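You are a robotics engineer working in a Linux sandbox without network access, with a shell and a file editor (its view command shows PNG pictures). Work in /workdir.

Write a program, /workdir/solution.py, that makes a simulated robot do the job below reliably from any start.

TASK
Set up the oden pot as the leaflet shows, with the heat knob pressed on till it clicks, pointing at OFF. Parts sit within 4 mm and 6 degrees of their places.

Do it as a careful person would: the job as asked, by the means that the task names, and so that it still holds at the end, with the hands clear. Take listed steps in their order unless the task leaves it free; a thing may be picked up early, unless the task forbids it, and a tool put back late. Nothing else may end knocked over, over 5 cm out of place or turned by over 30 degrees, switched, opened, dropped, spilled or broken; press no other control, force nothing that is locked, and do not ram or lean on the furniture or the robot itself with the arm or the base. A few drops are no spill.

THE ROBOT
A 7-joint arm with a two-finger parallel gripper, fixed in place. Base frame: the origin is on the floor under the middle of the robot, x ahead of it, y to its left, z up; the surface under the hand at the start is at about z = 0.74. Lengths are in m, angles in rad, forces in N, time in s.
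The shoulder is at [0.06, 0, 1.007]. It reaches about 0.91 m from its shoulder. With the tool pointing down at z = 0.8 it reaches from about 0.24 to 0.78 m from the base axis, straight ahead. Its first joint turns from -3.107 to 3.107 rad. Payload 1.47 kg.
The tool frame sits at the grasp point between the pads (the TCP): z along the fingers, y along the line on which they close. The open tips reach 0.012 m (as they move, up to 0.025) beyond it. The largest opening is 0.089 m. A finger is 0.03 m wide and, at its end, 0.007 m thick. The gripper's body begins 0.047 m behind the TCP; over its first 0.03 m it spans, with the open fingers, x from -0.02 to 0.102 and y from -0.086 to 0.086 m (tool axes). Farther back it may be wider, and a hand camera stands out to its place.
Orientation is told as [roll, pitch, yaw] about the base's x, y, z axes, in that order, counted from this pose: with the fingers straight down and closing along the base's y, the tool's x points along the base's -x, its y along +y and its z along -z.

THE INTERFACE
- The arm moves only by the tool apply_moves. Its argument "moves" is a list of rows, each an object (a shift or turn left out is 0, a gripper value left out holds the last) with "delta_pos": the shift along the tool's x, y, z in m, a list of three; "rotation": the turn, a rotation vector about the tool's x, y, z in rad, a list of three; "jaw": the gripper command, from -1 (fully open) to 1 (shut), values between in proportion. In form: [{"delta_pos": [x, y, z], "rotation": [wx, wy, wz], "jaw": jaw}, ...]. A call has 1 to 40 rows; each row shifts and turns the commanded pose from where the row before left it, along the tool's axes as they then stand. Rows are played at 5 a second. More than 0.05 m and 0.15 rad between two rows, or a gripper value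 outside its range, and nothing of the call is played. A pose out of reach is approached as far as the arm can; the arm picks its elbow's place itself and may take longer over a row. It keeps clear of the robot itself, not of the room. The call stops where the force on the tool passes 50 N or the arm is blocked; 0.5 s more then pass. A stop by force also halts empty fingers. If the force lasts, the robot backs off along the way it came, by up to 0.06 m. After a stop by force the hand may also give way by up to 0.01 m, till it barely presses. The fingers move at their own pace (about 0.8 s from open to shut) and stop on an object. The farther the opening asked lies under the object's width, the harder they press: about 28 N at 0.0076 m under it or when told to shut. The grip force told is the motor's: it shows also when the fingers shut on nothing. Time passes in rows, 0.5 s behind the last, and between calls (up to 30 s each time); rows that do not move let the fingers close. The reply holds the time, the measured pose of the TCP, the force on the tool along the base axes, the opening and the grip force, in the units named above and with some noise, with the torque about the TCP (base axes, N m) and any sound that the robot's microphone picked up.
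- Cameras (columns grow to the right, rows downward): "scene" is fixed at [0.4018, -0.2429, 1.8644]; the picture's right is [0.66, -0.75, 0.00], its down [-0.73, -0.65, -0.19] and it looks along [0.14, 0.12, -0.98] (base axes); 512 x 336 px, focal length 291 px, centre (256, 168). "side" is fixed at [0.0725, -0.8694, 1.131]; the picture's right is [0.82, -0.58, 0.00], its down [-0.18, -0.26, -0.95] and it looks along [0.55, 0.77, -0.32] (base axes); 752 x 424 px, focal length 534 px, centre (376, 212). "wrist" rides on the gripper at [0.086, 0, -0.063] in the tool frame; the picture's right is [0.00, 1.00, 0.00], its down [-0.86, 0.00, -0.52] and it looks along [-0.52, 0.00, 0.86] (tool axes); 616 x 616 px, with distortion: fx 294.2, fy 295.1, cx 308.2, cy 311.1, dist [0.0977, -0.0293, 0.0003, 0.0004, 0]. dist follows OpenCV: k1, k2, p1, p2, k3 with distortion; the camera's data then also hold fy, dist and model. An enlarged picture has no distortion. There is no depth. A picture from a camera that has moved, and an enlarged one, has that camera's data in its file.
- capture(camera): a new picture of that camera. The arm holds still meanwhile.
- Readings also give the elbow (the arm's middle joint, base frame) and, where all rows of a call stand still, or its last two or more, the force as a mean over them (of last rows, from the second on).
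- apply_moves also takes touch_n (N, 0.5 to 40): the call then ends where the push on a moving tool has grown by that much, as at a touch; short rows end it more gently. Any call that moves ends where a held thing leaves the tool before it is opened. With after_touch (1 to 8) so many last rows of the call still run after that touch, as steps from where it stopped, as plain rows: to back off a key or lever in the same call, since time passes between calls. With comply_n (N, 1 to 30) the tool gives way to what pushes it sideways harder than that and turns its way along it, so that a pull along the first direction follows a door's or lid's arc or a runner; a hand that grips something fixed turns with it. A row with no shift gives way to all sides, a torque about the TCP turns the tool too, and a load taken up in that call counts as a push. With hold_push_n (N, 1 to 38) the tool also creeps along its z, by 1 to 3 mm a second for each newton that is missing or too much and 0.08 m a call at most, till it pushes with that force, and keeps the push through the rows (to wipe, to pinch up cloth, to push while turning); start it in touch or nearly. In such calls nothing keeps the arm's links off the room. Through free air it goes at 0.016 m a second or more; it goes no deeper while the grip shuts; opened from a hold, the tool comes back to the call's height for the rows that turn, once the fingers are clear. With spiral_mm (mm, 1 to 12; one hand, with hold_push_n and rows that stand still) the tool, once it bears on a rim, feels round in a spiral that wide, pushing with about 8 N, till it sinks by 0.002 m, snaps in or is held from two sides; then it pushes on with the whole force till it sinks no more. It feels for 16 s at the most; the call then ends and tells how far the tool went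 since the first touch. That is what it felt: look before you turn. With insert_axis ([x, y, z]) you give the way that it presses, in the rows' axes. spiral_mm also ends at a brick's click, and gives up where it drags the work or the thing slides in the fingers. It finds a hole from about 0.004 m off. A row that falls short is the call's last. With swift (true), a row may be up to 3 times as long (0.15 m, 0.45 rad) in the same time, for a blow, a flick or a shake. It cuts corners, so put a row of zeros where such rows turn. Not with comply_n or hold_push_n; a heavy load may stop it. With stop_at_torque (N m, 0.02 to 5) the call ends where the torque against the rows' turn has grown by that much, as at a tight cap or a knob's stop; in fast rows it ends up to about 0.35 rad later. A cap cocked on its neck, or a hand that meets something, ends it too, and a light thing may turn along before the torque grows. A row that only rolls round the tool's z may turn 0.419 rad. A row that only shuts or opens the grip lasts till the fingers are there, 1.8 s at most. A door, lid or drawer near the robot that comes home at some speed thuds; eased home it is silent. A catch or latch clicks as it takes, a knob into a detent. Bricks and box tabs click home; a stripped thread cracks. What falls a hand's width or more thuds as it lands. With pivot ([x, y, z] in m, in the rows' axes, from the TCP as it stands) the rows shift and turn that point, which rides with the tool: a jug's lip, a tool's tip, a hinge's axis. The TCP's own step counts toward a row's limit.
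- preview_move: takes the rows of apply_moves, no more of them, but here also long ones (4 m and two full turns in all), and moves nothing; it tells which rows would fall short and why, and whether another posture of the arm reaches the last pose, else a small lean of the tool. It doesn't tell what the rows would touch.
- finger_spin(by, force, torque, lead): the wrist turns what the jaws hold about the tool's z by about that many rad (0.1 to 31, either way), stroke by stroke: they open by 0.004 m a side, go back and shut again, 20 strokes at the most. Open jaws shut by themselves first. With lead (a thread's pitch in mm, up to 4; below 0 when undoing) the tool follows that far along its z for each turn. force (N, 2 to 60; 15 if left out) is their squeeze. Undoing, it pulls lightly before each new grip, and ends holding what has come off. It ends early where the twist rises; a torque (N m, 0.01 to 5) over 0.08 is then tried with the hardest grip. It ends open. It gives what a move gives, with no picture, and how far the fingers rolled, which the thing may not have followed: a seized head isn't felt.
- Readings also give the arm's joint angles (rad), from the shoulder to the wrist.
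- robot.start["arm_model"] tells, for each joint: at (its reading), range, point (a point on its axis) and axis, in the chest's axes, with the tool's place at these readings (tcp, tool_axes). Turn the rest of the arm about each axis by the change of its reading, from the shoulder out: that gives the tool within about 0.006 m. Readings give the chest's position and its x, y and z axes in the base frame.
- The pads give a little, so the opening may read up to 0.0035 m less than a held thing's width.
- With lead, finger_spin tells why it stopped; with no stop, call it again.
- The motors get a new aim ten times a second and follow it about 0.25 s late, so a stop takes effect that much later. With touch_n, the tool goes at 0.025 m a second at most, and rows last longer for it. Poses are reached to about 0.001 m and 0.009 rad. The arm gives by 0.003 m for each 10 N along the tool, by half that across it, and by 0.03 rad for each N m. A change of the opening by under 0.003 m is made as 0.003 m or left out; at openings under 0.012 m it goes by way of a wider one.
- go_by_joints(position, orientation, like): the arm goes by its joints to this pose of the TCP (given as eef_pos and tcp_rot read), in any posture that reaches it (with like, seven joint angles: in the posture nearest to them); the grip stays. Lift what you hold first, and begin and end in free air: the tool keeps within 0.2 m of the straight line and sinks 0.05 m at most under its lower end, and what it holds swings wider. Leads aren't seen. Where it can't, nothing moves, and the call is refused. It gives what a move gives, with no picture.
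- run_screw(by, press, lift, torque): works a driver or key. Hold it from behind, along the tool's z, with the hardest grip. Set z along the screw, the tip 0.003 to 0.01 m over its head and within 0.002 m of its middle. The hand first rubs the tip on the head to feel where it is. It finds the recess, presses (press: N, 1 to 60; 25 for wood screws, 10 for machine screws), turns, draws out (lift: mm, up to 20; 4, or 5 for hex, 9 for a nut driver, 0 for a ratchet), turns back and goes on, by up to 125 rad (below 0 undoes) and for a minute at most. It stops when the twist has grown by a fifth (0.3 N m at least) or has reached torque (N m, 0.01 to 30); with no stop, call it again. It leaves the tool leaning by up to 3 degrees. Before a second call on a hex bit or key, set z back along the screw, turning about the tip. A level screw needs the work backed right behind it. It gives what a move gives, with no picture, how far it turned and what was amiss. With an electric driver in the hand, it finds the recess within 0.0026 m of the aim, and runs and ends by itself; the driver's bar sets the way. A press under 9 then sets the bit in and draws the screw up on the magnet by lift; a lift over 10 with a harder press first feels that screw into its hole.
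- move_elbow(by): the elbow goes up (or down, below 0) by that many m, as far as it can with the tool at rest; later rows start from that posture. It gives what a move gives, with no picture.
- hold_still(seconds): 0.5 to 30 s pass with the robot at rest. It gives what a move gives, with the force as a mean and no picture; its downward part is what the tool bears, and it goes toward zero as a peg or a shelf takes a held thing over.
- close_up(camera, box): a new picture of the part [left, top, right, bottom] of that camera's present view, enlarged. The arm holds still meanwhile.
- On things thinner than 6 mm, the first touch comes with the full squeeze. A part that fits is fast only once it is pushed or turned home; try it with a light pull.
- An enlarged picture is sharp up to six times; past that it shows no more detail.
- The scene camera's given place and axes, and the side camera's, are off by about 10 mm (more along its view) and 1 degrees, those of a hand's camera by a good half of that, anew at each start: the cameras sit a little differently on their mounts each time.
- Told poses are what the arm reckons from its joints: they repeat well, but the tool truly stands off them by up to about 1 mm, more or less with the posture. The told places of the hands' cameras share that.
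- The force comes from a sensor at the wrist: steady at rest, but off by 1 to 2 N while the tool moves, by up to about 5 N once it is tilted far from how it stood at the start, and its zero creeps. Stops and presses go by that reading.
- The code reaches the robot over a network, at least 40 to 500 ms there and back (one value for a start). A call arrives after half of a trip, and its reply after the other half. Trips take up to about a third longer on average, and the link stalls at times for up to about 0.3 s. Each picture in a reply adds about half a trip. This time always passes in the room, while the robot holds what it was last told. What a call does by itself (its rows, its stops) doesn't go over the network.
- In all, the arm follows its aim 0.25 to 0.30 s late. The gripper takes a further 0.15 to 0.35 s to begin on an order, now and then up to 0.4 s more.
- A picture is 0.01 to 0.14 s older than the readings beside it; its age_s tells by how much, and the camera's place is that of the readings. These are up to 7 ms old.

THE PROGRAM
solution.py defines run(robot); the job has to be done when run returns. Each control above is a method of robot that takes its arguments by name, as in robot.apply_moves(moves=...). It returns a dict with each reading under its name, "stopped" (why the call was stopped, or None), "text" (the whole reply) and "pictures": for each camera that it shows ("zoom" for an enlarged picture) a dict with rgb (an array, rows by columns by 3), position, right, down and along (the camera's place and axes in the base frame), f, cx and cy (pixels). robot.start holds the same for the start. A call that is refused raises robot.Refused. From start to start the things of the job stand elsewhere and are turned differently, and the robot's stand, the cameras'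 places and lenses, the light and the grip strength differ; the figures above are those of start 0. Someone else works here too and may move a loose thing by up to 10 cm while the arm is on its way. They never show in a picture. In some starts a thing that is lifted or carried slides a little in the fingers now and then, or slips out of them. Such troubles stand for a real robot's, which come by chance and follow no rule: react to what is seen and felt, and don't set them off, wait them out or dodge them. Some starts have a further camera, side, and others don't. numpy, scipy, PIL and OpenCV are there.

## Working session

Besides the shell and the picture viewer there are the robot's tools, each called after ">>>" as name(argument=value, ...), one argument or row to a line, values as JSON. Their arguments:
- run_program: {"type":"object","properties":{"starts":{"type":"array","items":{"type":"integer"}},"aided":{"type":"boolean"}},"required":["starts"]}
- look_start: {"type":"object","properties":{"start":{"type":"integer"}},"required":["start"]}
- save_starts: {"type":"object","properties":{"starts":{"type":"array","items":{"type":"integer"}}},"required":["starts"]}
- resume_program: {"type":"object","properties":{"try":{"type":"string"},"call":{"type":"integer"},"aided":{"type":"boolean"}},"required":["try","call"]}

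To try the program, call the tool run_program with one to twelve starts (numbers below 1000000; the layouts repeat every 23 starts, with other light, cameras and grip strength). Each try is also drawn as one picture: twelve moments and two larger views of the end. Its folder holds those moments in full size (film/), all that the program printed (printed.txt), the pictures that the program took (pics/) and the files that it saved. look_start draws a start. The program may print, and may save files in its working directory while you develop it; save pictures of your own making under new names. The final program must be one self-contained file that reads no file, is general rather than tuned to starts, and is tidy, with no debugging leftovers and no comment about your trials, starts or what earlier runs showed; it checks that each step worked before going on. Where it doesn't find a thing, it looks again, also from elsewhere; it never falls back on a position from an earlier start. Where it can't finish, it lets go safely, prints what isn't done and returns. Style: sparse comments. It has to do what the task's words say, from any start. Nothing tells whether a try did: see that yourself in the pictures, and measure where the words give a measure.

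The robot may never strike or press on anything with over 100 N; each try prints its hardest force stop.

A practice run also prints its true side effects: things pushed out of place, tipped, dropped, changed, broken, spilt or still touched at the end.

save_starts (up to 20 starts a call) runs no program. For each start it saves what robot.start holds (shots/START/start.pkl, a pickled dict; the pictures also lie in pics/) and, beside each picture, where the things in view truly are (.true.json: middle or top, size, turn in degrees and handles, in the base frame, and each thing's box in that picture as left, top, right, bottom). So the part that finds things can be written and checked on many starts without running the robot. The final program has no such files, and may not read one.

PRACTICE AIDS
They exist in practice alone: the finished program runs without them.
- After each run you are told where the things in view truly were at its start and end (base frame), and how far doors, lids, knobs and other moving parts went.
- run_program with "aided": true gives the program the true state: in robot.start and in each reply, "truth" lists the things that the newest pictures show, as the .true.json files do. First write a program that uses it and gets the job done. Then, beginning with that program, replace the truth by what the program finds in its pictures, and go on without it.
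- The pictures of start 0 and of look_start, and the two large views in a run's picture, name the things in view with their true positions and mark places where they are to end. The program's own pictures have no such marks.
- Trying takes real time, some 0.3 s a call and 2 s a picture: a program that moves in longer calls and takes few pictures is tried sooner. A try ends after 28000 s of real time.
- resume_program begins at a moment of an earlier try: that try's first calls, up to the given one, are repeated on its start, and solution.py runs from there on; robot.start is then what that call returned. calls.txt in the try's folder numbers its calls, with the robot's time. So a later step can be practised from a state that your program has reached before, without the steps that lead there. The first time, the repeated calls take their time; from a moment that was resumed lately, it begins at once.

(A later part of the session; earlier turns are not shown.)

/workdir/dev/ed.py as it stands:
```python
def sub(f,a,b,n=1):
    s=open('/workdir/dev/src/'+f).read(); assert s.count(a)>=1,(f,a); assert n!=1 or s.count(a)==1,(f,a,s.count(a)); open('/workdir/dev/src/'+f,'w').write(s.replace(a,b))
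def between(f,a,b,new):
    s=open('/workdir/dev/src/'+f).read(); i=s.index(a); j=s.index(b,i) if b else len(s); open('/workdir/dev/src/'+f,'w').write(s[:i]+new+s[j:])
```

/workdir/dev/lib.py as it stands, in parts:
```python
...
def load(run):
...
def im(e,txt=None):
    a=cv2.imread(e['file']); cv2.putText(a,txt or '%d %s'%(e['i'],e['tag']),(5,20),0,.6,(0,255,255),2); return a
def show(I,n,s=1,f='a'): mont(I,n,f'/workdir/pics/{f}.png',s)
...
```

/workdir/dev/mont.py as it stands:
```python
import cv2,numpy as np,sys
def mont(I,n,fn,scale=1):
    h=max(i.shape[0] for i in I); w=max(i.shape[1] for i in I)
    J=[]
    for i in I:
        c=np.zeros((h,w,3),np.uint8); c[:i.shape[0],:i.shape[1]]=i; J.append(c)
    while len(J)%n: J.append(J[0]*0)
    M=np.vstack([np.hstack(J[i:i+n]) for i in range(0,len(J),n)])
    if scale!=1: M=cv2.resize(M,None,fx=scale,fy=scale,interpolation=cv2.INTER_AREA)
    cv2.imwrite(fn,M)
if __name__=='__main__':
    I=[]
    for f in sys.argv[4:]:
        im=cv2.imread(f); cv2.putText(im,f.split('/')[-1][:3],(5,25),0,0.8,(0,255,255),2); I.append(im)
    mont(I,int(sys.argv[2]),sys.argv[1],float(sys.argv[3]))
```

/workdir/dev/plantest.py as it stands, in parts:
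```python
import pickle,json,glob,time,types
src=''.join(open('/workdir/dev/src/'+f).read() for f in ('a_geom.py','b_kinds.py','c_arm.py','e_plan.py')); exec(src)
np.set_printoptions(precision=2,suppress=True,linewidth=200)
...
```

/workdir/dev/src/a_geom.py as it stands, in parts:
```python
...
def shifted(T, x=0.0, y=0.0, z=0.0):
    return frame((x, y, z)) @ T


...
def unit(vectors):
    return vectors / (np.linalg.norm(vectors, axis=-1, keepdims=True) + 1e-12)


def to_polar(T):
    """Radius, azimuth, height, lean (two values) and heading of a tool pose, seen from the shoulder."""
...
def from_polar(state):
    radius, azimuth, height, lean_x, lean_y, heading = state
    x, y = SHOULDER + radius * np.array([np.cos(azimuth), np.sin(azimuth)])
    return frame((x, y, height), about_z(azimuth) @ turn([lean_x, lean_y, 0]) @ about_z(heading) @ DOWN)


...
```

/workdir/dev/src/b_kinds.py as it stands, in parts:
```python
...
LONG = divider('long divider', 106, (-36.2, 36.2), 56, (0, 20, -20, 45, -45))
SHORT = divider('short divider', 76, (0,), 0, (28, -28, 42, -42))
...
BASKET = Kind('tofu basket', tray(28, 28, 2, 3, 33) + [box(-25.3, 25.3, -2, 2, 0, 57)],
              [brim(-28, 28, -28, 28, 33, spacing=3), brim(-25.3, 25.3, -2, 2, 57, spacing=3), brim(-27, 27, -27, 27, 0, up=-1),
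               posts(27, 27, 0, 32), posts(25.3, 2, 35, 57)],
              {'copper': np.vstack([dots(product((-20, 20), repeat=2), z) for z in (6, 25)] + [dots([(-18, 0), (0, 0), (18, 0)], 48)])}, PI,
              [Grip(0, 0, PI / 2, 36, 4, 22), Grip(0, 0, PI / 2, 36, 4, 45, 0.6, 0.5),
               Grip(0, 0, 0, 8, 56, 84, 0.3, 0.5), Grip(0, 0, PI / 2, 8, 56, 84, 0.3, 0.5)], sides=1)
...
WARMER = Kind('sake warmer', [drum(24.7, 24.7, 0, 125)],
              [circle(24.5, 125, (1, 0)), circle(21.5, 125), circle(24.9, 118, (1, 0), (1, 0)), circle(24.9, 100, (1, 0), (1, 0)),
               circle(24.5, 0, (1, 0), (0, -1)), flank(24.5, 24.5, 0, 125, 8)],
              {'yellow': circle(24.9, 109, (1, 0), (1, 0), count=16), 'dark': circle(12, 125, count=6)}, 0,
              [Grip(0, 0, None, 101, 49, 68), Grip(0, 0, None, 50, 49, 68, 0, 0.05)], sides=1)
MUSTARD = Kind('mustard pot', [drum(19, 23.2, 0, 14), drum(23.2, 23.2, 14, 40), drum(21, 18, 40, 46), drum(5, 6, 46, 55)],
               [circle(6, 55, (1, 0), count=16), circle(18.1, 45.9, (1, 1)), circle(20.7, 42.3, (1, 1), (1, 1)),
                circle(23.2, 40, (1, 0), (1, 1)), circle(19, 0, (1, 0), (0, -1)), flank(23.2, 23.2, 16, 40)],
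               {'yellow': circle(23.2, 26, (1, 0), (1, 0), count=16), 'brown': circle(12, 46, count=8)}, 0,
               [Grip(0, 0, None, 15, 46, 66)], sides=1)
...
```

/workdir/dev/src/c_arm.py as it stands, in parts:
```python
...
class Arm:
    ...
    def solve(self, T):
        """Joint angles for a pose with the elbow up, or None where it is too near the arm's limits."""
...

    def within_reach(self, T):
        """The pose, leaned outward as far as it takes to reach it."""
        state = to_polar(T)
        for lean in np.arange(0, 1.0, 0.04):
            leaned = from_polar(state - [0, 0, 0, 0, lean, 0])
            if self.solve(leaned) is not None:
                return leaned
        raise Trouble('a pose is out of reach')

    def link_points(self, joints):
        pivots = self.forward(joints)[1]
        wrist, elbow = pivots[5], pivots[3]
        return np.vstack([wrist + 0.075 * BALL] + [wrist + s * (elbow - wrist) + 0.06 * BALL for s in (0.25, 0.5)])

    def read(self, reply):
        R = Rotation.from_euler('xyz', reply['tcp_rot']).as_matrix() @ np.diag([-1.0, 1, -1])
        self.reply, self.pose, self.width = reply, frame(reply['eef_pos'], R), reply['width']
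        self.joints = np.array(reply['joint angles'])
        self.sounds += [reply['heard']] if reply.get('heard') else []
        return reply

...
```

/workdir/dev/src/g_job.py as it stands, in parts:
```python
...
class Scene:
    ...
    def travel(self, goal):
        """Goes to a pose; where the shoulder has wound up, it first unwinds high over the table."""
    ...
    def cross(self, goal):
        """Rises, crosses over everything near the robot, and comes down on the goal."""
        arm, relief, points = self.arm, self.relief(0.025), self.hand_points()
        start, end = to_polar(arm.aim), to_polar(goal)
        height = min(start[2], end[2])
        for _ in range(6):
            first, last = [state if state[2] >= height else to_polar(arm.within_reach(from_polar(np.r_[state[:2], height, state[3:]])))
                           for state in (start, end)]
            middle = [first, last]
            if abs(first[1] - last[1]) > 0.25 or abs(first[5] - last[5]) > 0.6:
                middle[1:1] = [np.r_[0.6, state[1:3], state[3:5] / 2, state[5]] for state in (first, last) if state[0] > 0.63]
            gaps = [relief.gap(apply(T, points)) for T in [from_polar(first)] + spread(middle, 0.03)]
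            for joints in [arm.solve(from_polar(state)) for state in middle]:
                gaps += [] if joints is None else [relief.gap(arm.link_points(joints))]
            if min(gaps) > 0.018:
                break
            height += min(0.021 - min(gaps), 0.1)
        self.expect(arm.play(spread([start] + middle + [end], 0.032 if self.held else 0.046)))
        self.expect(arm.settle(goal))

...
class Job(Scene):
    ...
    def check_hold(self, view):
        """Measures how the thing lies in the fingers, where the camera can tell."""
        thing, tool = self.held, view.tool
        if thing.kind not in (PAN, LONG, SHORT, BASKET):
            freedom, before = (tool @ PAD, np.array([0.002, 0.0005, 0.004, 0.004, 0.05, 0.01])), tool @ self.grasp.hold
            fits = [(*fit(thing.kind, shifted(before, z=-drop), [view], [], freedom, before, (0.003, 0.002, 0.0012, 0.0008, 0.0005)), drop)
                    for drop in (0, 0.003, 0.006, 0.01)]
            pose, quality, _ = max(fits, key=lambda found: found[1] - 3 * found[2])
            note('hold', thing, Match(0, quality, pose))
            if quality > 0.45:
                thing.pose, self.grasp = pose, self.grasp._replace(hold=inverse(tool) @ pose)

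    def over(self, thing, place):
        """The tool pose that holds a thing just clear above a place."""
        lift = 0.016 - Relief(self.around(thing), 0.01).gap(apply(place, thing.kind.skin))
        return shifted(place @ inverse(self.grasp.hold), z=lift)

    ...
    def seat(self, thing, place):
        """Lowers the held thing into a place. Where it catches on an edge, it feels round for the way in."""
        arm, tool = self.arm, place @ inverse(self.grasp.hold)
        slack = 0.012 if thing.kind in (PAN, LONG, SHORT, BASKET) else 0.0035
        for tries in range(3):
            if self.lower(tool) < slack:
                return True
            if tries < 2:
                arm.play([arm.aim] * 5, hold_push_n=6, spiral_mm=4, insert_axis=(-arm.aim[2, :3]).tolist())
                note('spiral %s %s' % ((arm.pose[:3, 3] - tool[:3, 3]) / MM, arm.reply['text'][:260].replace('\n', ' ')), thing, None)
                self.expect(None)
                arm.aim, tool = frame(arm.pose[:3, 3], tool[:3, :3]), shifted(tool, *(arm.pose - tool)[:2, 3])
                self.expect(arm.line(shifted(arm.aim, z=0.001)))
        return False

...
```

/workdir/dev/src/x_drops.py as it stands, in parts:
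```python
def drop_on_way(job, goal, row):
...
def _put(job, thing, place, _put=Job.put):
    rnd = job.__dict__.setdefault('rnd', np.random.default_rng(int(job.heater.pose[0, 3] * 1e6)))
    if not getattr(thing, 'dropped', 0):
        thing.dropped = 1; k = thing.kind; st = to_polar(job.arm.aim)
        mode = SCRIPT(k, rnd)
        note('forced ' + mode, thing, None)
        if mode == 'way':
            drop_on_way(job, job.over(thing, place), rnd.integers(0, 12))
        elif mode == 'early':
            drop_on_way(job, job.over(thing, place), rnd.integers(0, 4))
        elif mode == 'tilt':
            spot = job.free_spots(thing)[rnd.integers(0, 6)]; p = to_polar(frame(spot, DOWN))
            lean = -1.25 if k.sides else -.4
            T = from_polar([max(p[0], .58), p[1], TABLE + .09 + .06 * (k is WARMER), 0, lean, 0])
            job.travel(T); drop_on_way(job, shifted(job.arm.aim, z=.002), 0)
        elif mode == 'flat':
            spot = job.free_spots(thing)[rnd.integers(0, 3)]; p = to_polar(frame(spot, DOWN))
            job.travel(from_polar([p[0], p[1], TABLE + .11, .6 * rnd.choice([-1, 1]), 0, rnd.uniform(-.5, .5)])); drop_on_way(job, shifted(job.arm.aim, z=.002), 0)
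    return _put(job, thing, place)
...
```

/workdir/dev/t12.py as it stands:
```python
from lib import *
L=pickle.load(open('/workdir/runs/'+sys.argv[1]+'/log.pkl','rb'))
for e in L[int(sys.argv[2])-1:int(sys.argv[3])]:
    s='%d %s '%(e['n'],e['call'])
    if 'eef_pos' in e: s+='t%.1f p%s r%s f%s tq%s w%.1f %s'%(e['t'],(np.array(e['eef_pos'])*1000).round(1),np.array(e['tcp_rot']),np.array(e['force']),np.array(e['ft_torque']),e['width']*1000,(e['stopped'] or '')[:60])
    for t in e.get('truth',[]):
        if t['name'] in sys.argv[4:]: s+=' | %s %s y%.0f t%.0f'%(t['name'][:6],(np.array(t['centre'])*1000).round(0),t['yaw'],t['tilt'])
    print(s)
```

>>> run_program(
  starts=[12,3],
  aided=true,
)

```text
start 12: the program ran to its end; ended at 1137 s after 680 calls; force stops 0; side effects: none; picture: runs/018_start12/film.png
truly, at the start (base frame, m): oden heater middle [0.474, -0.054, 0.781], turned 26.0 degrees; inner pan middle [0.491, 0.268, 0.775], turned -89.0 degrees; long divider middle [0.75, 0.211, 0.778], turned -113.0 degrees; short divider middle [0.683, 0.239, 0.778], turned -113.0 degrees; short divider middle [0.716, 0.225, 0.778], turned -113.0 degrees; tofu basket middle [0.806, -0.438, 0.768], turned -36.0 degrees; pierced lid middle [0.385, -0.33, 0.758], turned -57.0 degrees; plain lid middle [0.65, -0.348, 0.758], turned -1.0 degrees; sake warmer middle [0.703, -0.115, 0.802], turned -106.0 degrees; mustard pot middle [0.769, -0.261, 0.767], turned 149.0 degrees; heat knob middle [0.474, -0.475, 0.75], turned -150.0 degrees
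truly, at the end (base frame, m): oden heater middle [0.474, -0.054, 0.781], turned 26.0 degrees; inner pan middle [0.445, -0.067, 0.799], turned -154.0 degrees; long divider middle [0.445, -0.067, 0.796], turned -154.0 degrees; short divider middle [0.413, -0.082, 0.796], turned 116.0 degrees; short divider middle [0.477, -0.051, 0.796], turned 116.0 degrees; tofu basket middle [0.544, -0.541, 0.768], turned -49.0 degrees; pierced lid middle [0.384, -0.33, 0.758], turned -58.0 degrees; plain lid middle [0.65, -0.348, 0.758], turned -1.0 degrees; sake warmer middle [0.703, -0.115, 0.802], turned -106.0 degrees; mustard pot middle [0.769, -0.261, 0.767], turned 149.0 degrees; heat knob middle [0.6, -0.043, 0.821], turned 26.0 degrees
real 926 cpu 156 calls 680 MB 435; 137/37 heat knob: TROUBLE it slipped out of the fingers; 662/161 tofu basket: TROUBLE a pose is out of reach; 663/161 tofu basket: TROUBLE a pose is out of reach; 664/161 tofu basket: TROUBLE a pose is out of reach; 665/161 tofu basket: TROUBLE a pose is out of reach; 666/161 tofu basket: TROUBLE a pose is out of reach; 667/161 tofu basket: TROUBLE a pose is out of reach; 668/161 tofu basket: TROUBLE a pose is out of reach

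start 3: the program ran to its end; ended at 1161 s after 607 calls; force stops 0; side effects: none; picture: runs/018_start3/film.png
truly, at the start (base frame, m): oden heater middle [0.483, 0.099, 0.781], turned -86.0 degrees; inner pan middle [0.434, 0.428, 0.775], turned 44.0 degrees; long divider middle [0.72, 0.26, 0.778], turned -63.0 degrees; short divider middle [0.656, 0.227, 0.778], turned -63.0 degrees; short divider middle [0.688, 0.243, 0.778], turned -63.0 degrees; tofu basket middle [0.74, -0.257, 0.768], turned 66.0 degrees; pierced lid middle [0.347, -0.185, 0.758], turned 177.0 degrees; plain lid middle [0.615, -0.183, 0.758], turned 170.0 degrees; sake warmer middle [0.701, -0.038, 0.802], turned 48.0 degrees; mustard pot middle [0.575, -0.425, 0.767], turned 108.0 degrees; heat knob middle [0.636, -0.329, 0.75], turned 22.0 degrees
truly, at the end (base frame, m): oden heater middle [0.483, 0.099, 0.781], turned -86.0 degrees; inner pan middle [0.481, 0.13, 0.799], turned 94.0 degrees; long divider middle [0.481, 0.13, 0.796], turned -86.0 degrees; short divider middle [0.478, 0.166, 0.796], turned 4.0 degrees; short divider middle [0.484, 0.094, 0.796], turned -176.0 degrees; tofu basket middle [0.446, 0.054, 0.796], turned -86.0 degrees; pierced lid middle [0.477, 0.186, 0.847], turned -86.0 degrees; plain lid middle [0.486, 0.073, 0.847], turned -86.0 degrees; sake warmer middle [0.702, -0.002, 0.765], turned 92.0 degrees; mustard pot middle [0.575, -0.425, 0.767], turned 108.0 degrees; heat knob middle [0.447, -0.023, 0.821], turned -86.0 degrees; leaflet middle [0.916, 0.147, 0.873], turned -86.0 degrees; divider stand middle [0.685, 0.242, 0.752], turned -63.0 degrees
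real 901 cpu 121 calls 607 MB 379; 462/111 tofu basket: TROUBLE a pose is out of reach; 588/138 sake warmer: TROUBLE a pose is out of reach; 589/138 sake warmer: TROUBLE a pose is out of reach; 590/138 sake warmer: TROUBLE a pose is out of reach; 591/138 sake warmer: TROUBLE a pose is out of reach; 592/138 sake warmer: TROUBLE a pose is out of reach; 593/138 sake warmer: TROUBLE a pose is out of reach; 594/138 sake warmer: TROUBLE a pose is out of reach
```

```bash
cd /workdir && cat > dev/n.sh <<'E'
# short notes of a run: n.sh run [from] [to]
grep -v -E 'heater: pot s0.00 q0.[5-9]|refit s0.00 q0.[5-9]|refit s0.00 q0.00|: error |lower h|: press |confirm s0.00 q0.[6-9]|: rival|: find s[0-9.]* q0.[6-9]' /workdir/runs/$1/dev.txt | awk -F/ -v a=${2:-0} -v b=${3:-9999} '{n=$1; sub(/^ +!! /,"",n); n=n+0; if (n>=a && n<=b) print}' | sed -E 's/ +/ /g; s/s0.00 //; s/; the commanded pose is now the measured one//' | cut -c1-${4:-165}
E
sh dev/n.sh 018_start12 0 663
```

```text
34/14 oden heater: mount [-4.8 -5.33 2.74 2.07 0.15 1.34] s6.00 q0.98 moved [8.3 4.1 0. ] err [-0.7 0.5 0. ] y-0.1 t0/0
38/16 heat knob: measure s2.80 q0.91 moved [ 0.3 1.1 -0. ] err [-0.1 0.6 -0.4] y0.2 t0/0
38/16 heat knob: final [ 0. 0. nan 4. 34. 55. 0. 0. 0.] [ 0.63 -0.85 0.77 0. 0. -1.05] -> [ 0.54 -0.08 0.84 0. -0. 1.24]
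48/17 heat knob: forced tilt
52/17 heat knob: TROUBLE forced drop
letting go: a pose is out of reach
63/20 heat knob: find s-0.02 q0.29 err [-24.2 224.9 -7.4] y93.9 t0/90 <<<
63/20 heat knob: find fallen s1.42 q0.73 err [ 0. 0.9 -0.2] y131.1 t90/90 <<<
77/26 heat knob: measure free s2.64 q0.77 moved [0.2 0. 0.1] err [ 0.3 0.8 -0. ] y30.4 t90/90 <<<
77/26 heat knob: fetch [ 0. 0. nan 4. 34. 55. 0. 0. 0.] [ 0.53 -0.89 0.78 0.13 0.22 1.33] -> [ 0.57 -0.92 0.78 0.07 -0.02 1.31]
89/27 heat knob: hold q0.72 moved [-1.1 -0.3 -0.9] err [-0.5 0. -1. ] y43.8 t90/89 <<<
93/27 heat knob: lowered h -0.7
108/33 heat knob: measure free s2.50 q0.79 moved [0.6 2.3 0.5] err [ 0.6 0.4 -0.2] y47.6 t90/90 <<<
108/33 heat knob: fetch [ 0. 0. nan 4. 34. 55. 0. 0. 0.] [ 0.56 -0.94 0.77 1.04 -0.27 1.32] -> [ 0.57 -0.94 0.77 -0.48 0.14 1.29]
118/34 heat knob: hold q0.78 moved [-1.5 -0.5 0.8] err [-0.4 0.1 -0.5] y-7.8 t1/0 <<<
121/34 heat knob: lowered h 0.1
127/36 heat knob: measure s2.81 q0.91 moved [-0.3 0.4 -0. ] err [-0.5 0.6 -0.3] y0.1 t0/0
127/36 heat knob: final [ 0. 0. nan 4. 34. 55. 0. 0. 0.] [ 0.57 -0.96 0.77 -0. 0. -1.31] -> [ 0.54 -0.08 0.84 0. -0. 1.66]
 !! 137 apply_moves None stopped in row 6: the held thing left the tool
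137/37 heat knob: TROUBLE it slipped out of the fingers
141/37 oden heater: unwind [ 0.34 0.23 -0.96 1.3 0.19 1.71 -0.13]
142/37 oden heater: unwound [-0.44 0.14 -0.02 1.31 0.01 1.69 0. ]
151/40 heat knob: find s0.12 q0.51 err [504.1 312.5 -0.4] y-106.2 t0/180 <<<
151/40 heat knob: find fallen s2.09 q0.80 err [-1.2 0.5 -0.4] y58.0 t180/180 <<<
160/42 oden heater: unwind [ 0.24 0.22 -0.94 1.3 0.18 1.71 -0.13]
161/42 oden heater: unwound [-0.51 0.15 -0.03 1.3 0.01 1.7 -0. ]
169/46 heat knob: measure free s2.19 q0.69 moved [0.8 0.5 0.8] err [-0.4 1. 0.4] y-44.8 t180/180 <<<
169/46 heat knob: fetch [ 0. 0. nan 3. 34. 55. 0. 0.5 3.14] [ 0.6 -1.07 0.77 -0.34 0.2 1.04] -> [ 0.6 -1.06 0.76 1.16 -0.14 1.45]
179/47 heat knob: hold q0.70 moved [ 0.1 -0.1 -0.3] err [-0.5 -0.2 -0.8] y144.5 t90/90 <<<
182/47 heat knob: lowered h -1.3
196/53 heat knob: measure free s2.02 q0.78 moved [-0.3 0.5 1.3] err [-1. 1. -0.] y-33.9 t90/90 <<<
196/53 heat knob: fetch [ 0. 0. nan 4. 34. 55. 0. 0. 0.] [ 0.6 -0.99 0.77 -0.56 0.11 1.38] -> [ 0.6 -0.98 0.77 1. 0. 1.57]
206/54 heat knob: hold q0.82 moved [ 1. 0.8 -0.4] err [ 0.4 0.6 -2.4] y-1.0 t0/0
209/54 heat knob: lowered h -1.4
225/60 heat knob: measure free s3.56 q0.76 moved [-1.2 0.8 1.4] err [-0.4 1. -0.4] y-0.0 t0/0
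225/60 heat knob: final [ 0. 0. nan 4. 34. 55. 0. 0. 0.] [ 0.6 -0.96 0.77 0. -0. 0.79] -> [ 0.54 -0.08 0.84 0. -0. -1.23]
239/62 heat knob: hold q0.85 moved [-0.6 0.8 -0.6] err [-0.5 1.3 -1.9] y-0.1 t0/1
248/62 heat knob: lowered h 7.1
 !! 249 apply_moves None stopped in row 5: it sank and bears again, or is held from two sides
249/62 heat knob: spiral [-0.6 0.5 -0.29] t: 444.6 eef_pos: [0.5999, -0.0423, 0.8401] tcp_rot: [-0.003, 0.009, 1.836] force: [-1.0, 0.9, 0.3] mean force: [-2.67, 2.0
252/62 heat knob: lowered h -0.1
260/65 heat knob: check free 0.78 q0.80 moved [ 0.5 -0.5 0.1] err [-0.6 1. -1.4] y-0.0 t0/0
 !! 270 apply_moves snap None
276/68 heat knob: check free 0.79 q0.80 moved [-0.2 -0.1 0. ] err [ 0.2 1. -0.4] y-0.2 t0/0
281/70 inner pan: measure s2.68 q0.86 moved [0.1 1.2 0. ] err [-1. 0.3 0. ] y-0.2 t0/0
281/70 inner pan: final [ 0. 78.6 1.57 48. 3. 25. 0. 0. 0. ] [ 0.44 0.65 0.81 -0. -0. 0.94] -> [ 0.35 0.01 0.84 0. -0. 0.44]
290/71 inner pan: forced none
296/72 inner pan: lowered h -0.5
304/75 inner pan: check free 0.80 q0.78 moved [-1.2 0.7 -0.4] err [-0.7 0.7 0. ] y0.2 t0/0
309/77 long divider: measure s1.72 q0.62 moved [-3.8 2.7 0. ] err [-1.1 1. 0.1] y-0.0 t4/4
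309/77 long divider: final [ 0. 0. 1.57 30. 3. 18. 0. 0. 0. ] [ 0.72 0.3 0.8 -0.02 -0.03 0.87] -> [ 0.39 -0.17 0.82 0. 0. 0.63]
318/78 long divider: forced flat
321/78 long divider: TROUBLE forced drop
333/81 long divider: find s-0.63 q0.27 err [238.4 19. 37.6] y59.1 t4/90 <<<
333/81 long divider: find fallen s2.39 q0.79 err [-0.4 -0.4 0.5] y0.5 t90/90
346/87 long divider: measure free s2.57 q0.73 moved [0.1 0.9 0. ] err [-0.3 0.5 0.5] y0.5 t90/90
346/87 long divider: fetch [ 0. 0. 1.57 27.7 56. 68. 0. 2. 1.57] [ 0.5 0.5 0.76 -0. 0. -0.35] -> [ 0.35 -0.45 0.86 0. -0. 0.12]
362/88 long divider: lowered h -1.3
376/94 long divider: measure free s2.35 q0.71 moved [-0.3 0.3 1.4] err [-0.8 0.5 0.5] y-0.1 t90/90
376/94 long divider: final [45. 0. 1.57 30. 3. 18. 0. 0. 0. ] [ 0.31 -0.55 0.84 1.56 0.19 0.12] -> [ 0.35 -0.25 0.82 0.07 -0.08 0.71]
380/94 oden heater: unwind [ 0.78 0.34 -1.29 1.3 0.33 1.73 -0.22]
381/94 oden heater: unwound [-0.2 0.14 -0.02 1.31 0.01 1.69 -0. ]
393/95 long divider: lowered h -0.7
400/98 long divider: check free 0.76 q0.75 moved [-0.1 0.7 0.6] err [-0.7 1.2 -0.5] y0.1 t0/0
405/100 short divider: measure s1.81 q0.90 moved [ 0.5 0.8 -0.1] err [-0.7 0.6 0.1] y-0.1 t4/4
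405/100 short divider: final [42. 0. 1.57 30. 3. 18. 0. 0. 0. ] [0.66 0.29 0.81 0. 0. 0.88] -> [ 0.4 -0.03 0.82 0. 0. -1.08]
414/101 short divider: forced flat
417/101 short divider: TROUBLE forced drop
429/104 short divider: find s-0.23 q0.27 err [10.5 11.9 -0.7] y0.2 t15/4 <<<
429/104 short divider: find fallen s2.61 q0.80 err [-0.3 -0.1 0.5] y-0.1 t90/90
442/110 short divider: measure free s2.47 q0.59 moved [-0.1 0.3 -0. ] err [-0.4 0.2 0.5] y-0.1 t90/90
442/110 short divider: fetch [ 0. 0. 1.57 27.7 56. 68. 0. 2. 1.57] [ 0.59 0.53 0.76 -0. 0. 0.12] -> [ 0.43 0.07 0.86 -0. -0. -0.09]
457/111 short divider: lowered h -1.3
471/117 short divider: measure free s2.40 q0.66 moved [-1.3 0.2 1.4] err [-1. 0.1 0.5] y0.5 t90/90
471/117 short divider: final [-42. 0. 1.57 30. 3. 18. 0. 0. 0. ] [ 0.38 0.15 0.84 -1.57 0.12 -0.08] -> [ 0.4 -0.03 0.82 -0.09 -0.05 -1.09]
494/118 short divider: lowered h 2.4
501/121 short divider: check free 0.65 q0.64 moved [-1. 1.2 -2.2] err [-0.1 0.8 -0.5] y-0.1 t0/0
506/123 short divider: measure s1.69 q0.88 moved [ 2. -0.2 -0.4] err [-0.6 0.3 -0.2] y-0.1 t4/4
506/123 short divider: final [-42. 0. 1.57 30. 3. 18. 0. 0. 0. ] [0.7 0.41 0.8 0. 0. 0.76] -> [ 0.39 -0.31 0.82 0. 0. -0.8 ]
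515/124 short divider: forced flat
518/124 short divider: TROUBLE forced drop
531/127 short divider: find s0.40 q0.39 err [232.5 -26.8 37.6] y17.1 t10/90 <<<
531/127 short divider: find fallen s2.70 q0.82 err [-0.7 0.1 0.5] y0.0 t90/90
544/133 short divider: measure free s2.82 q0.66 moved [0.1 0.3 0. ] err [-0.6 0.3 0.5] y0.1 t90/90
544/133 short divider: fetch [ 0. 0. 1.57 27.7 56. 68. 0. 2. -1.57] [ 0.5 0.55 0.76 -0. 0. 0.32] -> [ 0.43 0.07 0.86 -0. -0. -0.09]
559/134 short divider: lowered h -1.4
563/134 oden heater: unwind [ 0.9 0.26 -1.07 1.3 0.23 1.72 -0.15]
564/134 oden heater: unwound [ 0.04 0.14 -0.01 1.31 0. 1.69 -0. ]
576/140 short divider: measure free s2.35 q0.67 moved [-0.9 0.7 1.5] err [-0.8 0.2 0.5] y-0.2 t90/90
576/140 short divider: final [42. 0. 1.57 30. 3. 18. 0. 0. 0. ] [ 0.39 0.15 0.84 -1.56 0.14 -0.09] -> [ 0.34 -0.13 0.82 -0.08 -0.06 -0.99]
590/141 short divider: lowered h 1.1
597/144 short divider: check free 0.45 q0.42 moved [ 0.7 -2.2 -1.1] err [ 0.9 -1.9 -0.5] y0.1 t0/0
600/144 oden heater: unwind [ 0.87 0.3 -1.22 1.3 0.28 1.73 -0.2 ]
601/144 oden heater: unwound [-0.09 0.14 -0.01 1.31 0. 1.69 0. ]
613/150 short divider: measure free s2.32 q0.78 moved [-0.6 0.6 -0.2] err [-0.4 0.9 0.3] y0.1 t0/0
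617/152 tofu basket: measure s2.25 q0.74 moved [-0.9 0.4 -0. ] err [-0.7 0.8 0.5] y-0.3 t0/0
617/152 tofu basket: fetch [ 0. 0. 1.57 36. 4. 22. 0. 0. 0. ] [ 0.85 -0.53 0.8 -0.07 -0.7 -0.11] -> [ 0.65 -0.79 0.8 0.27 -0.65 0.39]
635/154 tofu basket: lowered h 15.2
649/160 tofu basket: measure free s2.96 q0.68 moved [ 1.6 0.2 -15.1] err [-0.1 0.5 0.5] y0.8 t0/0
649/160 tofu basket: final [ 0. 0. 1.57 36. 4. 22. 0. 0. 0. ] [ 0.66 -0.78 0.8 -0. -0. 0.39] -> [ 0.47 -0.15 0.83 0. 0. 0.61]
658/161 tofu basket: forced tilt
661/161 tofu basket: TROUBLE forced drop
letting go: a pose is out of reach
662/161 tofu basket: TROUBLE a pose is out of reach
letting go: a pose is out of reach
663/161 tofu basket: TROUBLE a pose is out of reach
letting go: a pose is out of reach
letting go: a pose is out of reach
letting go: a pose is out of reach
letting go: a pose is out of reach
letting go: a pose is out of reach
letting go: a pose is out of reach
letting go: a pose is out of reach
letting go: a pose is out of reach
letting go: a pose is out of reach
letting go: a pose is out of reach
letting go: a pose is out of reach
letting go: a pose is out of reach
letting go: a pose is out of reach
letting go: a pose is out of reach
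letting go: a pose is out of reach
letting go: a pose is out of reach
letting go: a pose is out of reach
letting go: a pose is out of reach
not done (the tofu basket would not go into its place): tofu basket, pierced lid, plain lid, sake warmer, mustard pot
```

```bash
cd /workdir && sh dev/n.sh 018_start3 0 590 | grep -v -E 'check free|measure s|lowered h 0'
```

```text
37/14 oden heater: mount [ 9.17 -2.13 -6.41 5.87 -0.74 -9.31] s6.00 q0.97 moved [ 9. -5.7 -0. ] err [-0.2 -0.4 -0. ] y0.5 t0/0
37/14 long divider: find s0.92 q0.59 err [-0. -0.1 0.1] y0.3 t4/4
37/14 short divider: find s1.12 q0.52 err [-0.1 0.2 0.1] y0.3 t4/4
37/14 short divider: find s0.85 q0.54 err [-0.4 -0.1 0.1] y0.3 t4/4
42/16 heat knob: final [ 0. 0. nan 4. 34. 55. 0. 0. 0.] [ 0.66 -0.52 0.77 -0. -0. 1.05] -> [ 0.39 -0.06 0.84 -0. -0. -1.28]
53/17 heat knob: forced tilt
56/17 heat knob: TROUBLE forced drop
letting go: a pose is out of reach
68/20 heat knob: find s0.12 q0.50 err [261.8 479.1 -0.4] y7.4 t0/180 <<<
68/20 heat knob: find fallen s2.33 q0.87 err [ 0.1 -0.1 -0.4] y0.0 t180/180
76/22 oden heater: unwind [ 0.63 0.28 -1.15 1.31 0.26 1.72 -0.18]
77/22 oden heater: unwound [-0.26 0.14 -0.03 1.31 0. 1.69 -0.01]
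85/26 heat knob: measure free s2.25 q0.63 moved [-0. 0.1 1.1] err [-0. 0. 0.7] y84.5 t180/180 <<<
85/26 heat knob: fetch [ 0. 0. nan 3. 34. 55. 0. 0.5 3.14] [ 0.61 -0.59 0.77 -0.01 0.4 -0. ] -> [ 0.59 -0.63 0.76 1. -0.61 1.02]
95/27 heat knob: hold q0.77 moved [ 0.7 0.3 -0.4] err [ 0.1 -0.6 -0.4] y-89.9 t90/90 <<<
98/27 heat knob: lowered h -0.5
112/33 heat knob: measure free s2.28 q0.77 moved [-0.3 -0.7 0.2] err [-0.4 -0.4 -0.3] y-135.9 t90/90 <<<
112/33 heat knob: fetch [ 0. 0. nan 4. 34. 55. 0. 0. 0.] [ 0.61 -0.58 0.77 -0.31 0.21 0.98] -> [ 0.59 -0.62 0.77 1.03 -0.61 1.03]
126/34 heat knob: hold q0.67 moved [-0.9 -0.9 0.4] err [ 0.3 -0.2 -0. ] y166.6 t0/0 <<<
138/36 heat knob: final [ 0. 0. nan 4. 34. 55. 0. 0. 0.] [ 0.6 -0.6 0.77 -0. -0. 0.79] -> [ 0.39 -0.06 0.84 -0. -0. -1.08]
151/38 heat knob: hold q0.84 moved [-0.4 -0.4 -0.1] err [-0.9 0.2 -1. ] y0.6 t0/0
 !! 170 apply_moves snap None
180/46 inner pan: final [ 0. 78.6 1.57 48. 3. 25. 0. 0. 0. ] [ 0.58 0.99 0.81 -0. 0. -0.22] -> [ 0.36 0.35 0.84 -0. -0. 1.3 ]
189/47 inner pan: forced none
194/48 oden heater: pot q0.47 moved [-0.5 0. 0. ] err [-0.8 -0.3 0. ] y0.4 t0/0
210/53 long divider: final [ 0. 0. 1.57 30. 3. 18. 0. 0. 0. ] [ 0.71 0.37 0.8 0. 0. -1.47] -> [0.44 0.3 0.82 0. 0. 1.35]
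219/54 long divider: forced flat
223/54 long divider: TROUBLE forced drop
234/57 long divider: find s-0.24 q0.40 err [ 142.2 -230.2 35.7] y78.4 t4/90 <<<
234/57 long divider: find fallen s2.66 q0.84 err [ 0.5 -0.5 0.5] y-0.2 t90/90
247/63 long divider: measure free s2.77 q0.71 moved [-0.2 0.3 0. ] err [ 0.2 -0.2 0.5] y-0.1 t90/90
247/63 long divider: fetch [ 0. 0. 1.57 27.7 56. 68. 0. 2. 1.57] [ 0.66 0.71 0.76 0. -0. -0.03] -> [ 0.43 0.55 0.86 -0. 0. -2.53]
262/64 long divider: lowered h -0.7
276/70 long divider: measure free s2.47 q0.66 moved [0.3 0.2 0.8] err [-0.1 -0.5 0.5] y-0.3 t90/90
276/70 long divider: final [45. 0. 1.57 30. 3. 18. 0. 0. 0. ] [ 0.45 0.65 0.84 -1.37 -0.77 0.51] -> [0.45 0.4 0.82 0. 0. 1.25]
300/76 short divider: final [42. 0. 1.57 30. 3. 18. 0. 0. 0. ] [ 0.68 0.31 0.81 -0.01 0.03 -1.4 ] -> [ 0.48 0.2 0.82 0. 0. -0.13]
310/77 short divider: forced flat
314/77 short divider: TROUBLE forced drop
326/80 short divider: find s0.34 q0.59 err [61. 25.2 -0.8] y0.7 t14/4 <<<
326/80 short divider: find fallen s2.79 q0.86 err [0.6 0.1 0.5] y-0.3 t90/90
333/82 oden heater: unwind [ 1.36 0.4 -1.41 1.3 0.4 1.75 -0.28]
334/82 oden heater: unwound [ 0.33 0.14 -0.02 1.31 0. 1.69 0. ]
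342/86 short divider: measure free s2.75 q0.69 moved [-0.4 0. -0. ] err [0.2 0.1 0.5] y-0.3 t90/90
342/86 short divider: fetch [ 0. 0. 1.57 27.7 56. 68. 0. 2. -1.57] [ 0.63 0.64 0.76 0. -0. 0.4 ] -> [ 0.43 0.55 0.86 -0. 0. -2.53]
357/87 short divider: lowered h -0.6
371/93 short divider: measure free s2.62 q0.66 moved [-0.3 -0.6 0.6] err [ 0.4 -0.3 0.5] y0.3 t90/90
371/93 short divider: final [-42. 0. 1.57 30. 3. 18. 0. 0. 0. ] [ 0.45 0.65 0.84 -1.37 -0.76 0.51] -> [ 0.48 0.2 0.82 0. 0. -0.13]
385/94 short divider: lowered h -0.3
397/99 short divider: final [42. 0. 1.57 30. 3. 18. 0. 0. 0. ] [ 0.64 0.3 0.81 0. 0. -1.39] -> [ 0.49 0.35 0.82 0. 0. -0.28]
409/100 short divider: forced none
415/101 short divider: lowered h 1.0
427/106 tofu basket: fetch [ 0. 0. 0. 8. 56. 84. 0.3 0.5 0. ] [ 0.73 -0.36 0.77 -0.01 -0.1 -0.05] -> [ 0.57 -0.66 0.77 0.03 -0.1 0.27]
443/108 tofu basket: lowered h -0.0
449/110 tofu basket: final [ 0. 0. 1.57 36. 4. 22. 0. 0. 0. ] [ 0.57 -0.66 0.8 -0. 0. -1.29] -> [0.39 0.14 0.83 0. 0. 1.5 ]
453/110 oden heater: unwind [ 0.65 0.32 -1.26 1.31 0.31 1.72 -0.21]
454/110 oden heater: unwound [-0.3 0.14 -0.03 1.32 0.01 1.69 0. ]
462/111 tofu basket: forced tilt
462/111 tofu basket: TROUBLE a pose is out of reach
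468/112 tofu basket: lowered h -0.3
477/114 tofu basket: final [ 0. 0. 1.57 36. 4. 22. 0. 0. 0. ] [ 0.57 -0.66 0.8 0. 0. -1.3 ] -> [0.39 0.14 0.83 0. 0. 1.5 ]
506/121 pierced lid: final [ 0. 0. 1.57 17. 12. 35. 0. 0. 0. ] [ 0.34 -0.57 0.78 0. -0. 0.51] -> [0.46 0.42 0.87 0. 0. 1.23]
516/122 pierced lid: forced none
520/123 pierced lid: hold q0.92 moved [-0.2 0. 0.2] err [ 0.2 -0.4 0.1] y0.4 t0/0
534/128 plain lid: final [ 0. 0. 1.57 17. 12. 35. 0. 0. 0. ] [ 0.58 -0.32 0.78 0. 0. 0.15] -> [0.43 0.17 0.87 0. 0. 1.47]
544/129 plain lid: forced none
548/130 plain lid: hold q0.90 moved [-0.5 0.9 0.5] err [-0.6 -0.2 0.5] y0.1 t0/0
548/130 oden heater: pot q0.00 moved [0. 0. 0.] err [ 0.3 -0.7 0. ] y0.3 t0/0
548/130 inner pan: refit q0.35 moved [-0.4 -0. 0. ] err [-0.1 -0.5 0. ] y0.1 t0/0
573/137 sake warmer: final [ 0. 0. nan 101. 49. 68. 0. 0. 0.] [ 0.64 -0.06 0.86 0. 0. 0. ] -> [0.5 0.42 0.89 0. 0. 0.19]
582/138 sake warmer: forced tilt
587/138 sake warmer: TROUBLE forced drop
letting go: a pose is out of reach
588/138 sake warmer: TROUBLE a pose is out of reach
letting go: a pose is out of reach
589/138 sake warmer: TROUBLE a pose is out of reach
letting go: a pose is out of reach
590/138 sake warmer: TROUBLE a pose is out of reach
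letting go: a pose is out of reach
letting go: a pose is out of reach
letting go: a pose is out of reach
letting go: a pose is out of reach
letting go: a pose is out of reach
letting go: a pose is out of reach
letting go: a pose is out of reach
letting go: a pose is out of reach
letting go: a pose is out of reach
letting go: a pose is out of reach
letting go: a pose is out of reach
letting go: a pose is out of reach
letting go: a pose is out of reach
letting go: a pose is out of reach
letting go: a pose is out of reach
letting go: a pose is out of reach
letting go: a pose is out of reach
letting go: a pose is out of reach
not done (the sake warmer would not go into its place): sake warmer, mustard pot
```

```bash
cd /workdir/dev && python t12.py 018_start12 624 636 'tofu basket' | sed -E 's/ tq\[[^]]*\]//; s/ +/ /g' | cut -c1-170; grep -E '^6[23][0-9]/' ../runs/018_start12/dev.txt | cut -c1-150; rm -f ../pics/a.png; python -c "
from lib import *
P=load('018_start12')
show([im(P[i]) for i in (153,154,156,161)],4,0.65)
"
```

```text
624 apply_moves t1053.4 p[ 794.3 -429.9 804.2] r[0. 0.7 2.5] f[-0.2 0.7 -1. ] w22.1 | tofu b [ 806. -438. 768.] y-36 t0
625 apply_moves t1055.0 p[ 794.4 -429.8 804. ] r[0. 0.7 2.5] f[ 0. 0.7 -1. ] w4.1 | tofu b [ 806. -438. 769.] y-37 t0
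626 apply_moves t1056.3 p[ 794. -429.7 818.8] r[0. 0.7 2.5] f[-0.2 0.5 -1.2] w4.4 | tofu b [ 806. -438. 775.] y-37 t0
627 apply_moves t1062.5 p[ 516.2 -459.2 820. ] r[0.01 0.7 2.75] f[-0.4 0.6 -1.7] w4.1 | tofu b [ 530. -465. 769.] y-23 t0
628 apply_moves t1063.4 p[ 516.4 -459. 820.3] r[0.01 0.7 2.75] f[-0.4 0.6 -1.7] w4.1 | tofu b [ 530. -465. 769.] y-23 t0
629 capture | tofu b [ 530. -465. 769.] y-23 t0
630 apply_moves t1064.4 p[ 516.3 -459. 820.3] r[0.01 0.7 2.75] f[-0.5 0.5 -1.8] w4.1 | tofu b [ 530. -465. 769.] y-23 t0
631 hold_still t1065.5 p[ 516.4 -459. 820.3] r[0.01 0.7 2.75] f[-0.5 0.5 -1.8] w4.1 | tofu b [ 530. -465. 769.] y-23 t0
632 apply_moves t1066.5 p[ 516.5 -459.3 819.9] r[0.01 0.7 2.75] f[-0.6 0.6 -0.7] w4.1 stopped in row 2: the force on the tool changed by as much a | tofu b [ 530. -465. 7
633 apply_moves t1067.3 p[ 516.5 -459.4 819.9] r[0.01 0.7 2.75] f[-0.6 0.6 0.7] w4.1 | tofu b [ 531. -465. 769.] y-23 t0
634 hold_still t1068.4 p[ 516.5 -459.4 819.8] r[0.01 0.7 2.75] f[-0.4 0.5 1.8] w4.1 | tofu b [ 530. -465. 769.] y-23 t0
635 apply_moves t1069.3 p[ 516.4 -459.4 819.8] r[0.01 0.7 2.75] f[-0.5 0.6 1.9] w4.1 | tofu b [ 530. -465. 768.] y-23 t0
636 apply_moves t1070.7 p[ 516.8 -459.4 819. ] r[-0. 0.7 2.75] f[-0.4 0.4 -1.1] w22.1 | tofu b [ 530. -465. 768.] y-23 t0
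621/153 tofu basket: confirm s0.00 q0.76 moved [-0.3 -0.1 -0.1] err [-1.   0.7  0.4] y-0.6 t0/0
634/154 tofu basket: lower h 15.2 f [ 0.1  -0.04  3.18]
635/154 tofu basket: lowered h 15.2
```

View /workdir/pics/a.png

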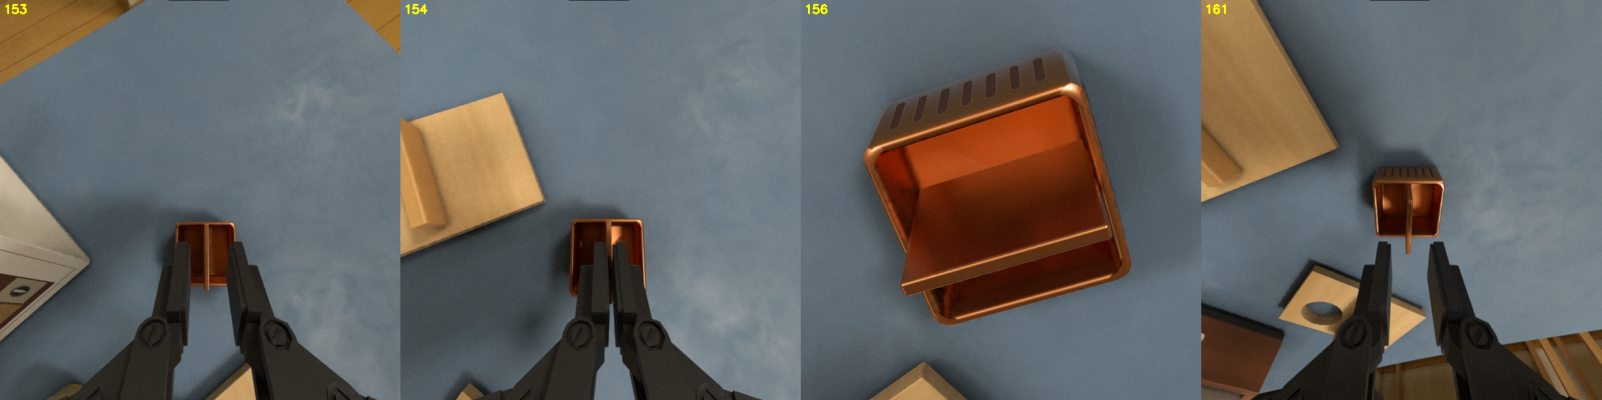

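```bash
cd /workdir/dev && python - <<'E'
from ed import *
between('c_arm.py',"    def within_reach(","    def link_points",'''    def within_reach(self, T):
        """The pose, leaned outward or righted as far as it takes to reach it."""
        state = to_polar(T)
        for angle, way in product(np.arange(0, 1.2, 0.04), ([0, 1], unit(state[3:5]))):
            leaned = from_polar(state - angle * np.r_[0, 0, 0, way, 0])
            if self.solve(leaned) is not None:
                return leaned
        return T

''')
sub('g_job.py',"""        height = min(start[2], end[2])
""","""        height, clearance = min(start[2], end[2]), 0.03 if self.held else 0.018
""")
sub('g_job.py',"""            if min(gaps) > 0.018:
                break
            height += min(0.021 - min(gaps), 0.1)""","""            if min(gaps) > clearance:
                break
            height += min(clearance + 0.003 - min(gaps), 0.1)""")
sub('g_job.py',"lift = 0.016 - Relief","lift = 0.022 - Relief")
sub('g_job.py',"slack = 0.012 if","slack = 0.021 if")
sub('g_job.py',"for drop in (0, 0.003, 0.006, 0.01)]","for drop in (0, 0.003, 0.006, 0.01, 0.014)]")
s=open('src/x_drops.py').read().replace("if k.sides else -.4","if k.sides else -.4").replace("job.travel(T); drop_on_way(job, shifted(job.arm.aim, z=.002), 0)","job.travel(T); drop_on_way(job, shifted(job.arm.aim, z=.002), 0)")
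open('src/x_drops.py','w').write(s)
E
cat src/x_drops.py > src/x1.py; cat >> src/x1.py <<'E'
def SCRIPT(k, rnd):
    if k in (LONG, SHORT): return 'early'
    if k in (BASKET, WARMER, MUSTARD): return 'tilt'
    return 'none'
E
sh build.sh x1.py
```

```text
(no output)
```

>>> run_program(
  starts=[14,15],
  aided=true,
)

```text
start 14: the program ran to its end; ended at 1108 s after 611 calls; force stops 0; side effects: oden warmer on the floor; picture: runs/019_start14/film.png
truly, at the start (base frame, m): oden heater middle [0.467, 0.07, 0.781], turned -178.0 degrees; inner pan middle [0.413, 0.362, 0.775], turned 112.0 degrees; long divider middle [0.655, 0.315, 0.778], turned -98.0 degrees; short divider middle [0.584, 0.326, 0.778], turned -98.0 degrees; short divider middle [0.619, 0.32, 0.778], turned -98.0 degrees; tofu basket middle [0.448, -0.344, 0.768], turned 117.0 degrees; pierced lid middle [0.444, -0.17, 0.758], turned 69.0 degrees; plain lid middle [0.731, -0.194, 0.758], turned -90.0 degrees; sake warmer middle [0.75, 0.218, 0.802], turned -98.0 degrees; mustard pot middle [0.69, -0.37, 0.767], turned 140.0 degrees; heat knob middle [0.561, -0.326, 0.75], turned 57.0 degrees; divider stand middle [0.617, 0.321, 0.752], turned -98.0 degrees
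truly, at the end (base frame, m): oden heater middle [0.467, 0.07, 0.781], turned -178.0 degrees; inner pan middle [0.499, 0.073, 0.799], turned 2.0 degrees; long divider middle [0.5, 0.073, 0.796], turned -178.0 degrees; short divider middle [0.536, 0.074, 0.796], turned -88.0 degrees; short divider middle [0.464, 0.072, 0.796], turned -88.0 degrees; tofu basket middle [0.427, 0.111, 0.796], turned -178.0 degrees; pierced lid middle [0.556, 0.075, 0.847], turned -178.0 degrees; plain lid middle [0.444, 0.071, 0.847], turned 2.0 degrees; sake warmer middle [-0.003, 0.704, 0.025], turned -62.0 degrees; mustard pot middle [0.69, -0.37, 0.767], turned 140.0 degrees; heat knob middle [0.347, 0.112, 0.821], turned -178.0 degrees; divider stand middle [0.619, 0.314, 0.752], turned -96.0 degrees
real 808 cpu 148 calls 611 MB 394; 262/68 short divider: TROUBLE the arm fell short; not done (it was not found): sake warmer, mustard pot

start 15: the program ran to its end; ended at 1105 s after 671 calls; force stops 0; side effects: none; picture: runs/019_start15/film.png
truly, at the start (base frame, m): oden heater middle [0.459, 0.102, 0.781], turned 161.0 degrees; inner pan middle [0.383, 0.415, 0.775], turned -68.0 degrees; long divider middle [0.627, 0.417, 0.778], turned -92.0 degrees; short divider middle [0.555, 0.419, 0.778], turned -92.0 degrees; short divider middle [0.591, 0.418, 0.778], turned -92.0 degrees; tofu basket middle [0.669, -0.372, 0.768], turned 164.0 degrees; pierced lid middle [0.456, -0.166, 0.758], turned 38.0 degrees; plain lid middle [0.67, -0.209, 0.758], turned 2.0 degrees; sake warmer middle [0.798, -0.167, 0.802], turned 72.0 degrees; mustard pot middle [0.758, -0.385, 0.767], turned 1.0 degrees; heat knob middle [0.482, -0.332, 0.75], turned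 -165.0 degrees
truly, at the end (base frame, m): oden heater middle [0.459, 0.102, 0.781], turned 161.0 degrees; inner pan middle [0.488, 0.093, 0.799], turned 161.0 degrees; long divider middle [0.488, 0.093, 0.796], turned 161.0 degrees; short divider middle [0.453, 0.105, 0.796], turned -109.0 degrees; short divider middle [0.523, 0.081, 0.796], turned -109.0 degrees; tofu basket middle [0.433, 0.153, 0.796], turned 161.0 degrees; pierced lid middle [0.541, 0.075, 0.847], turned 161.0 degrees; plain lid middle [0.436, 0.111, 0.847], turned -19.0 degrees; sake warmer middle [0.544, 0.032, 0.83], turned 159.0 degrees; mustard pot middle [0.334, 0.102, 0.837], turned 16.0 degrees; heat knob middle [0.362, 0.184, 0.821], turned 160.0 degrees
real 848 cpu 129 calls 671 MB 418
```

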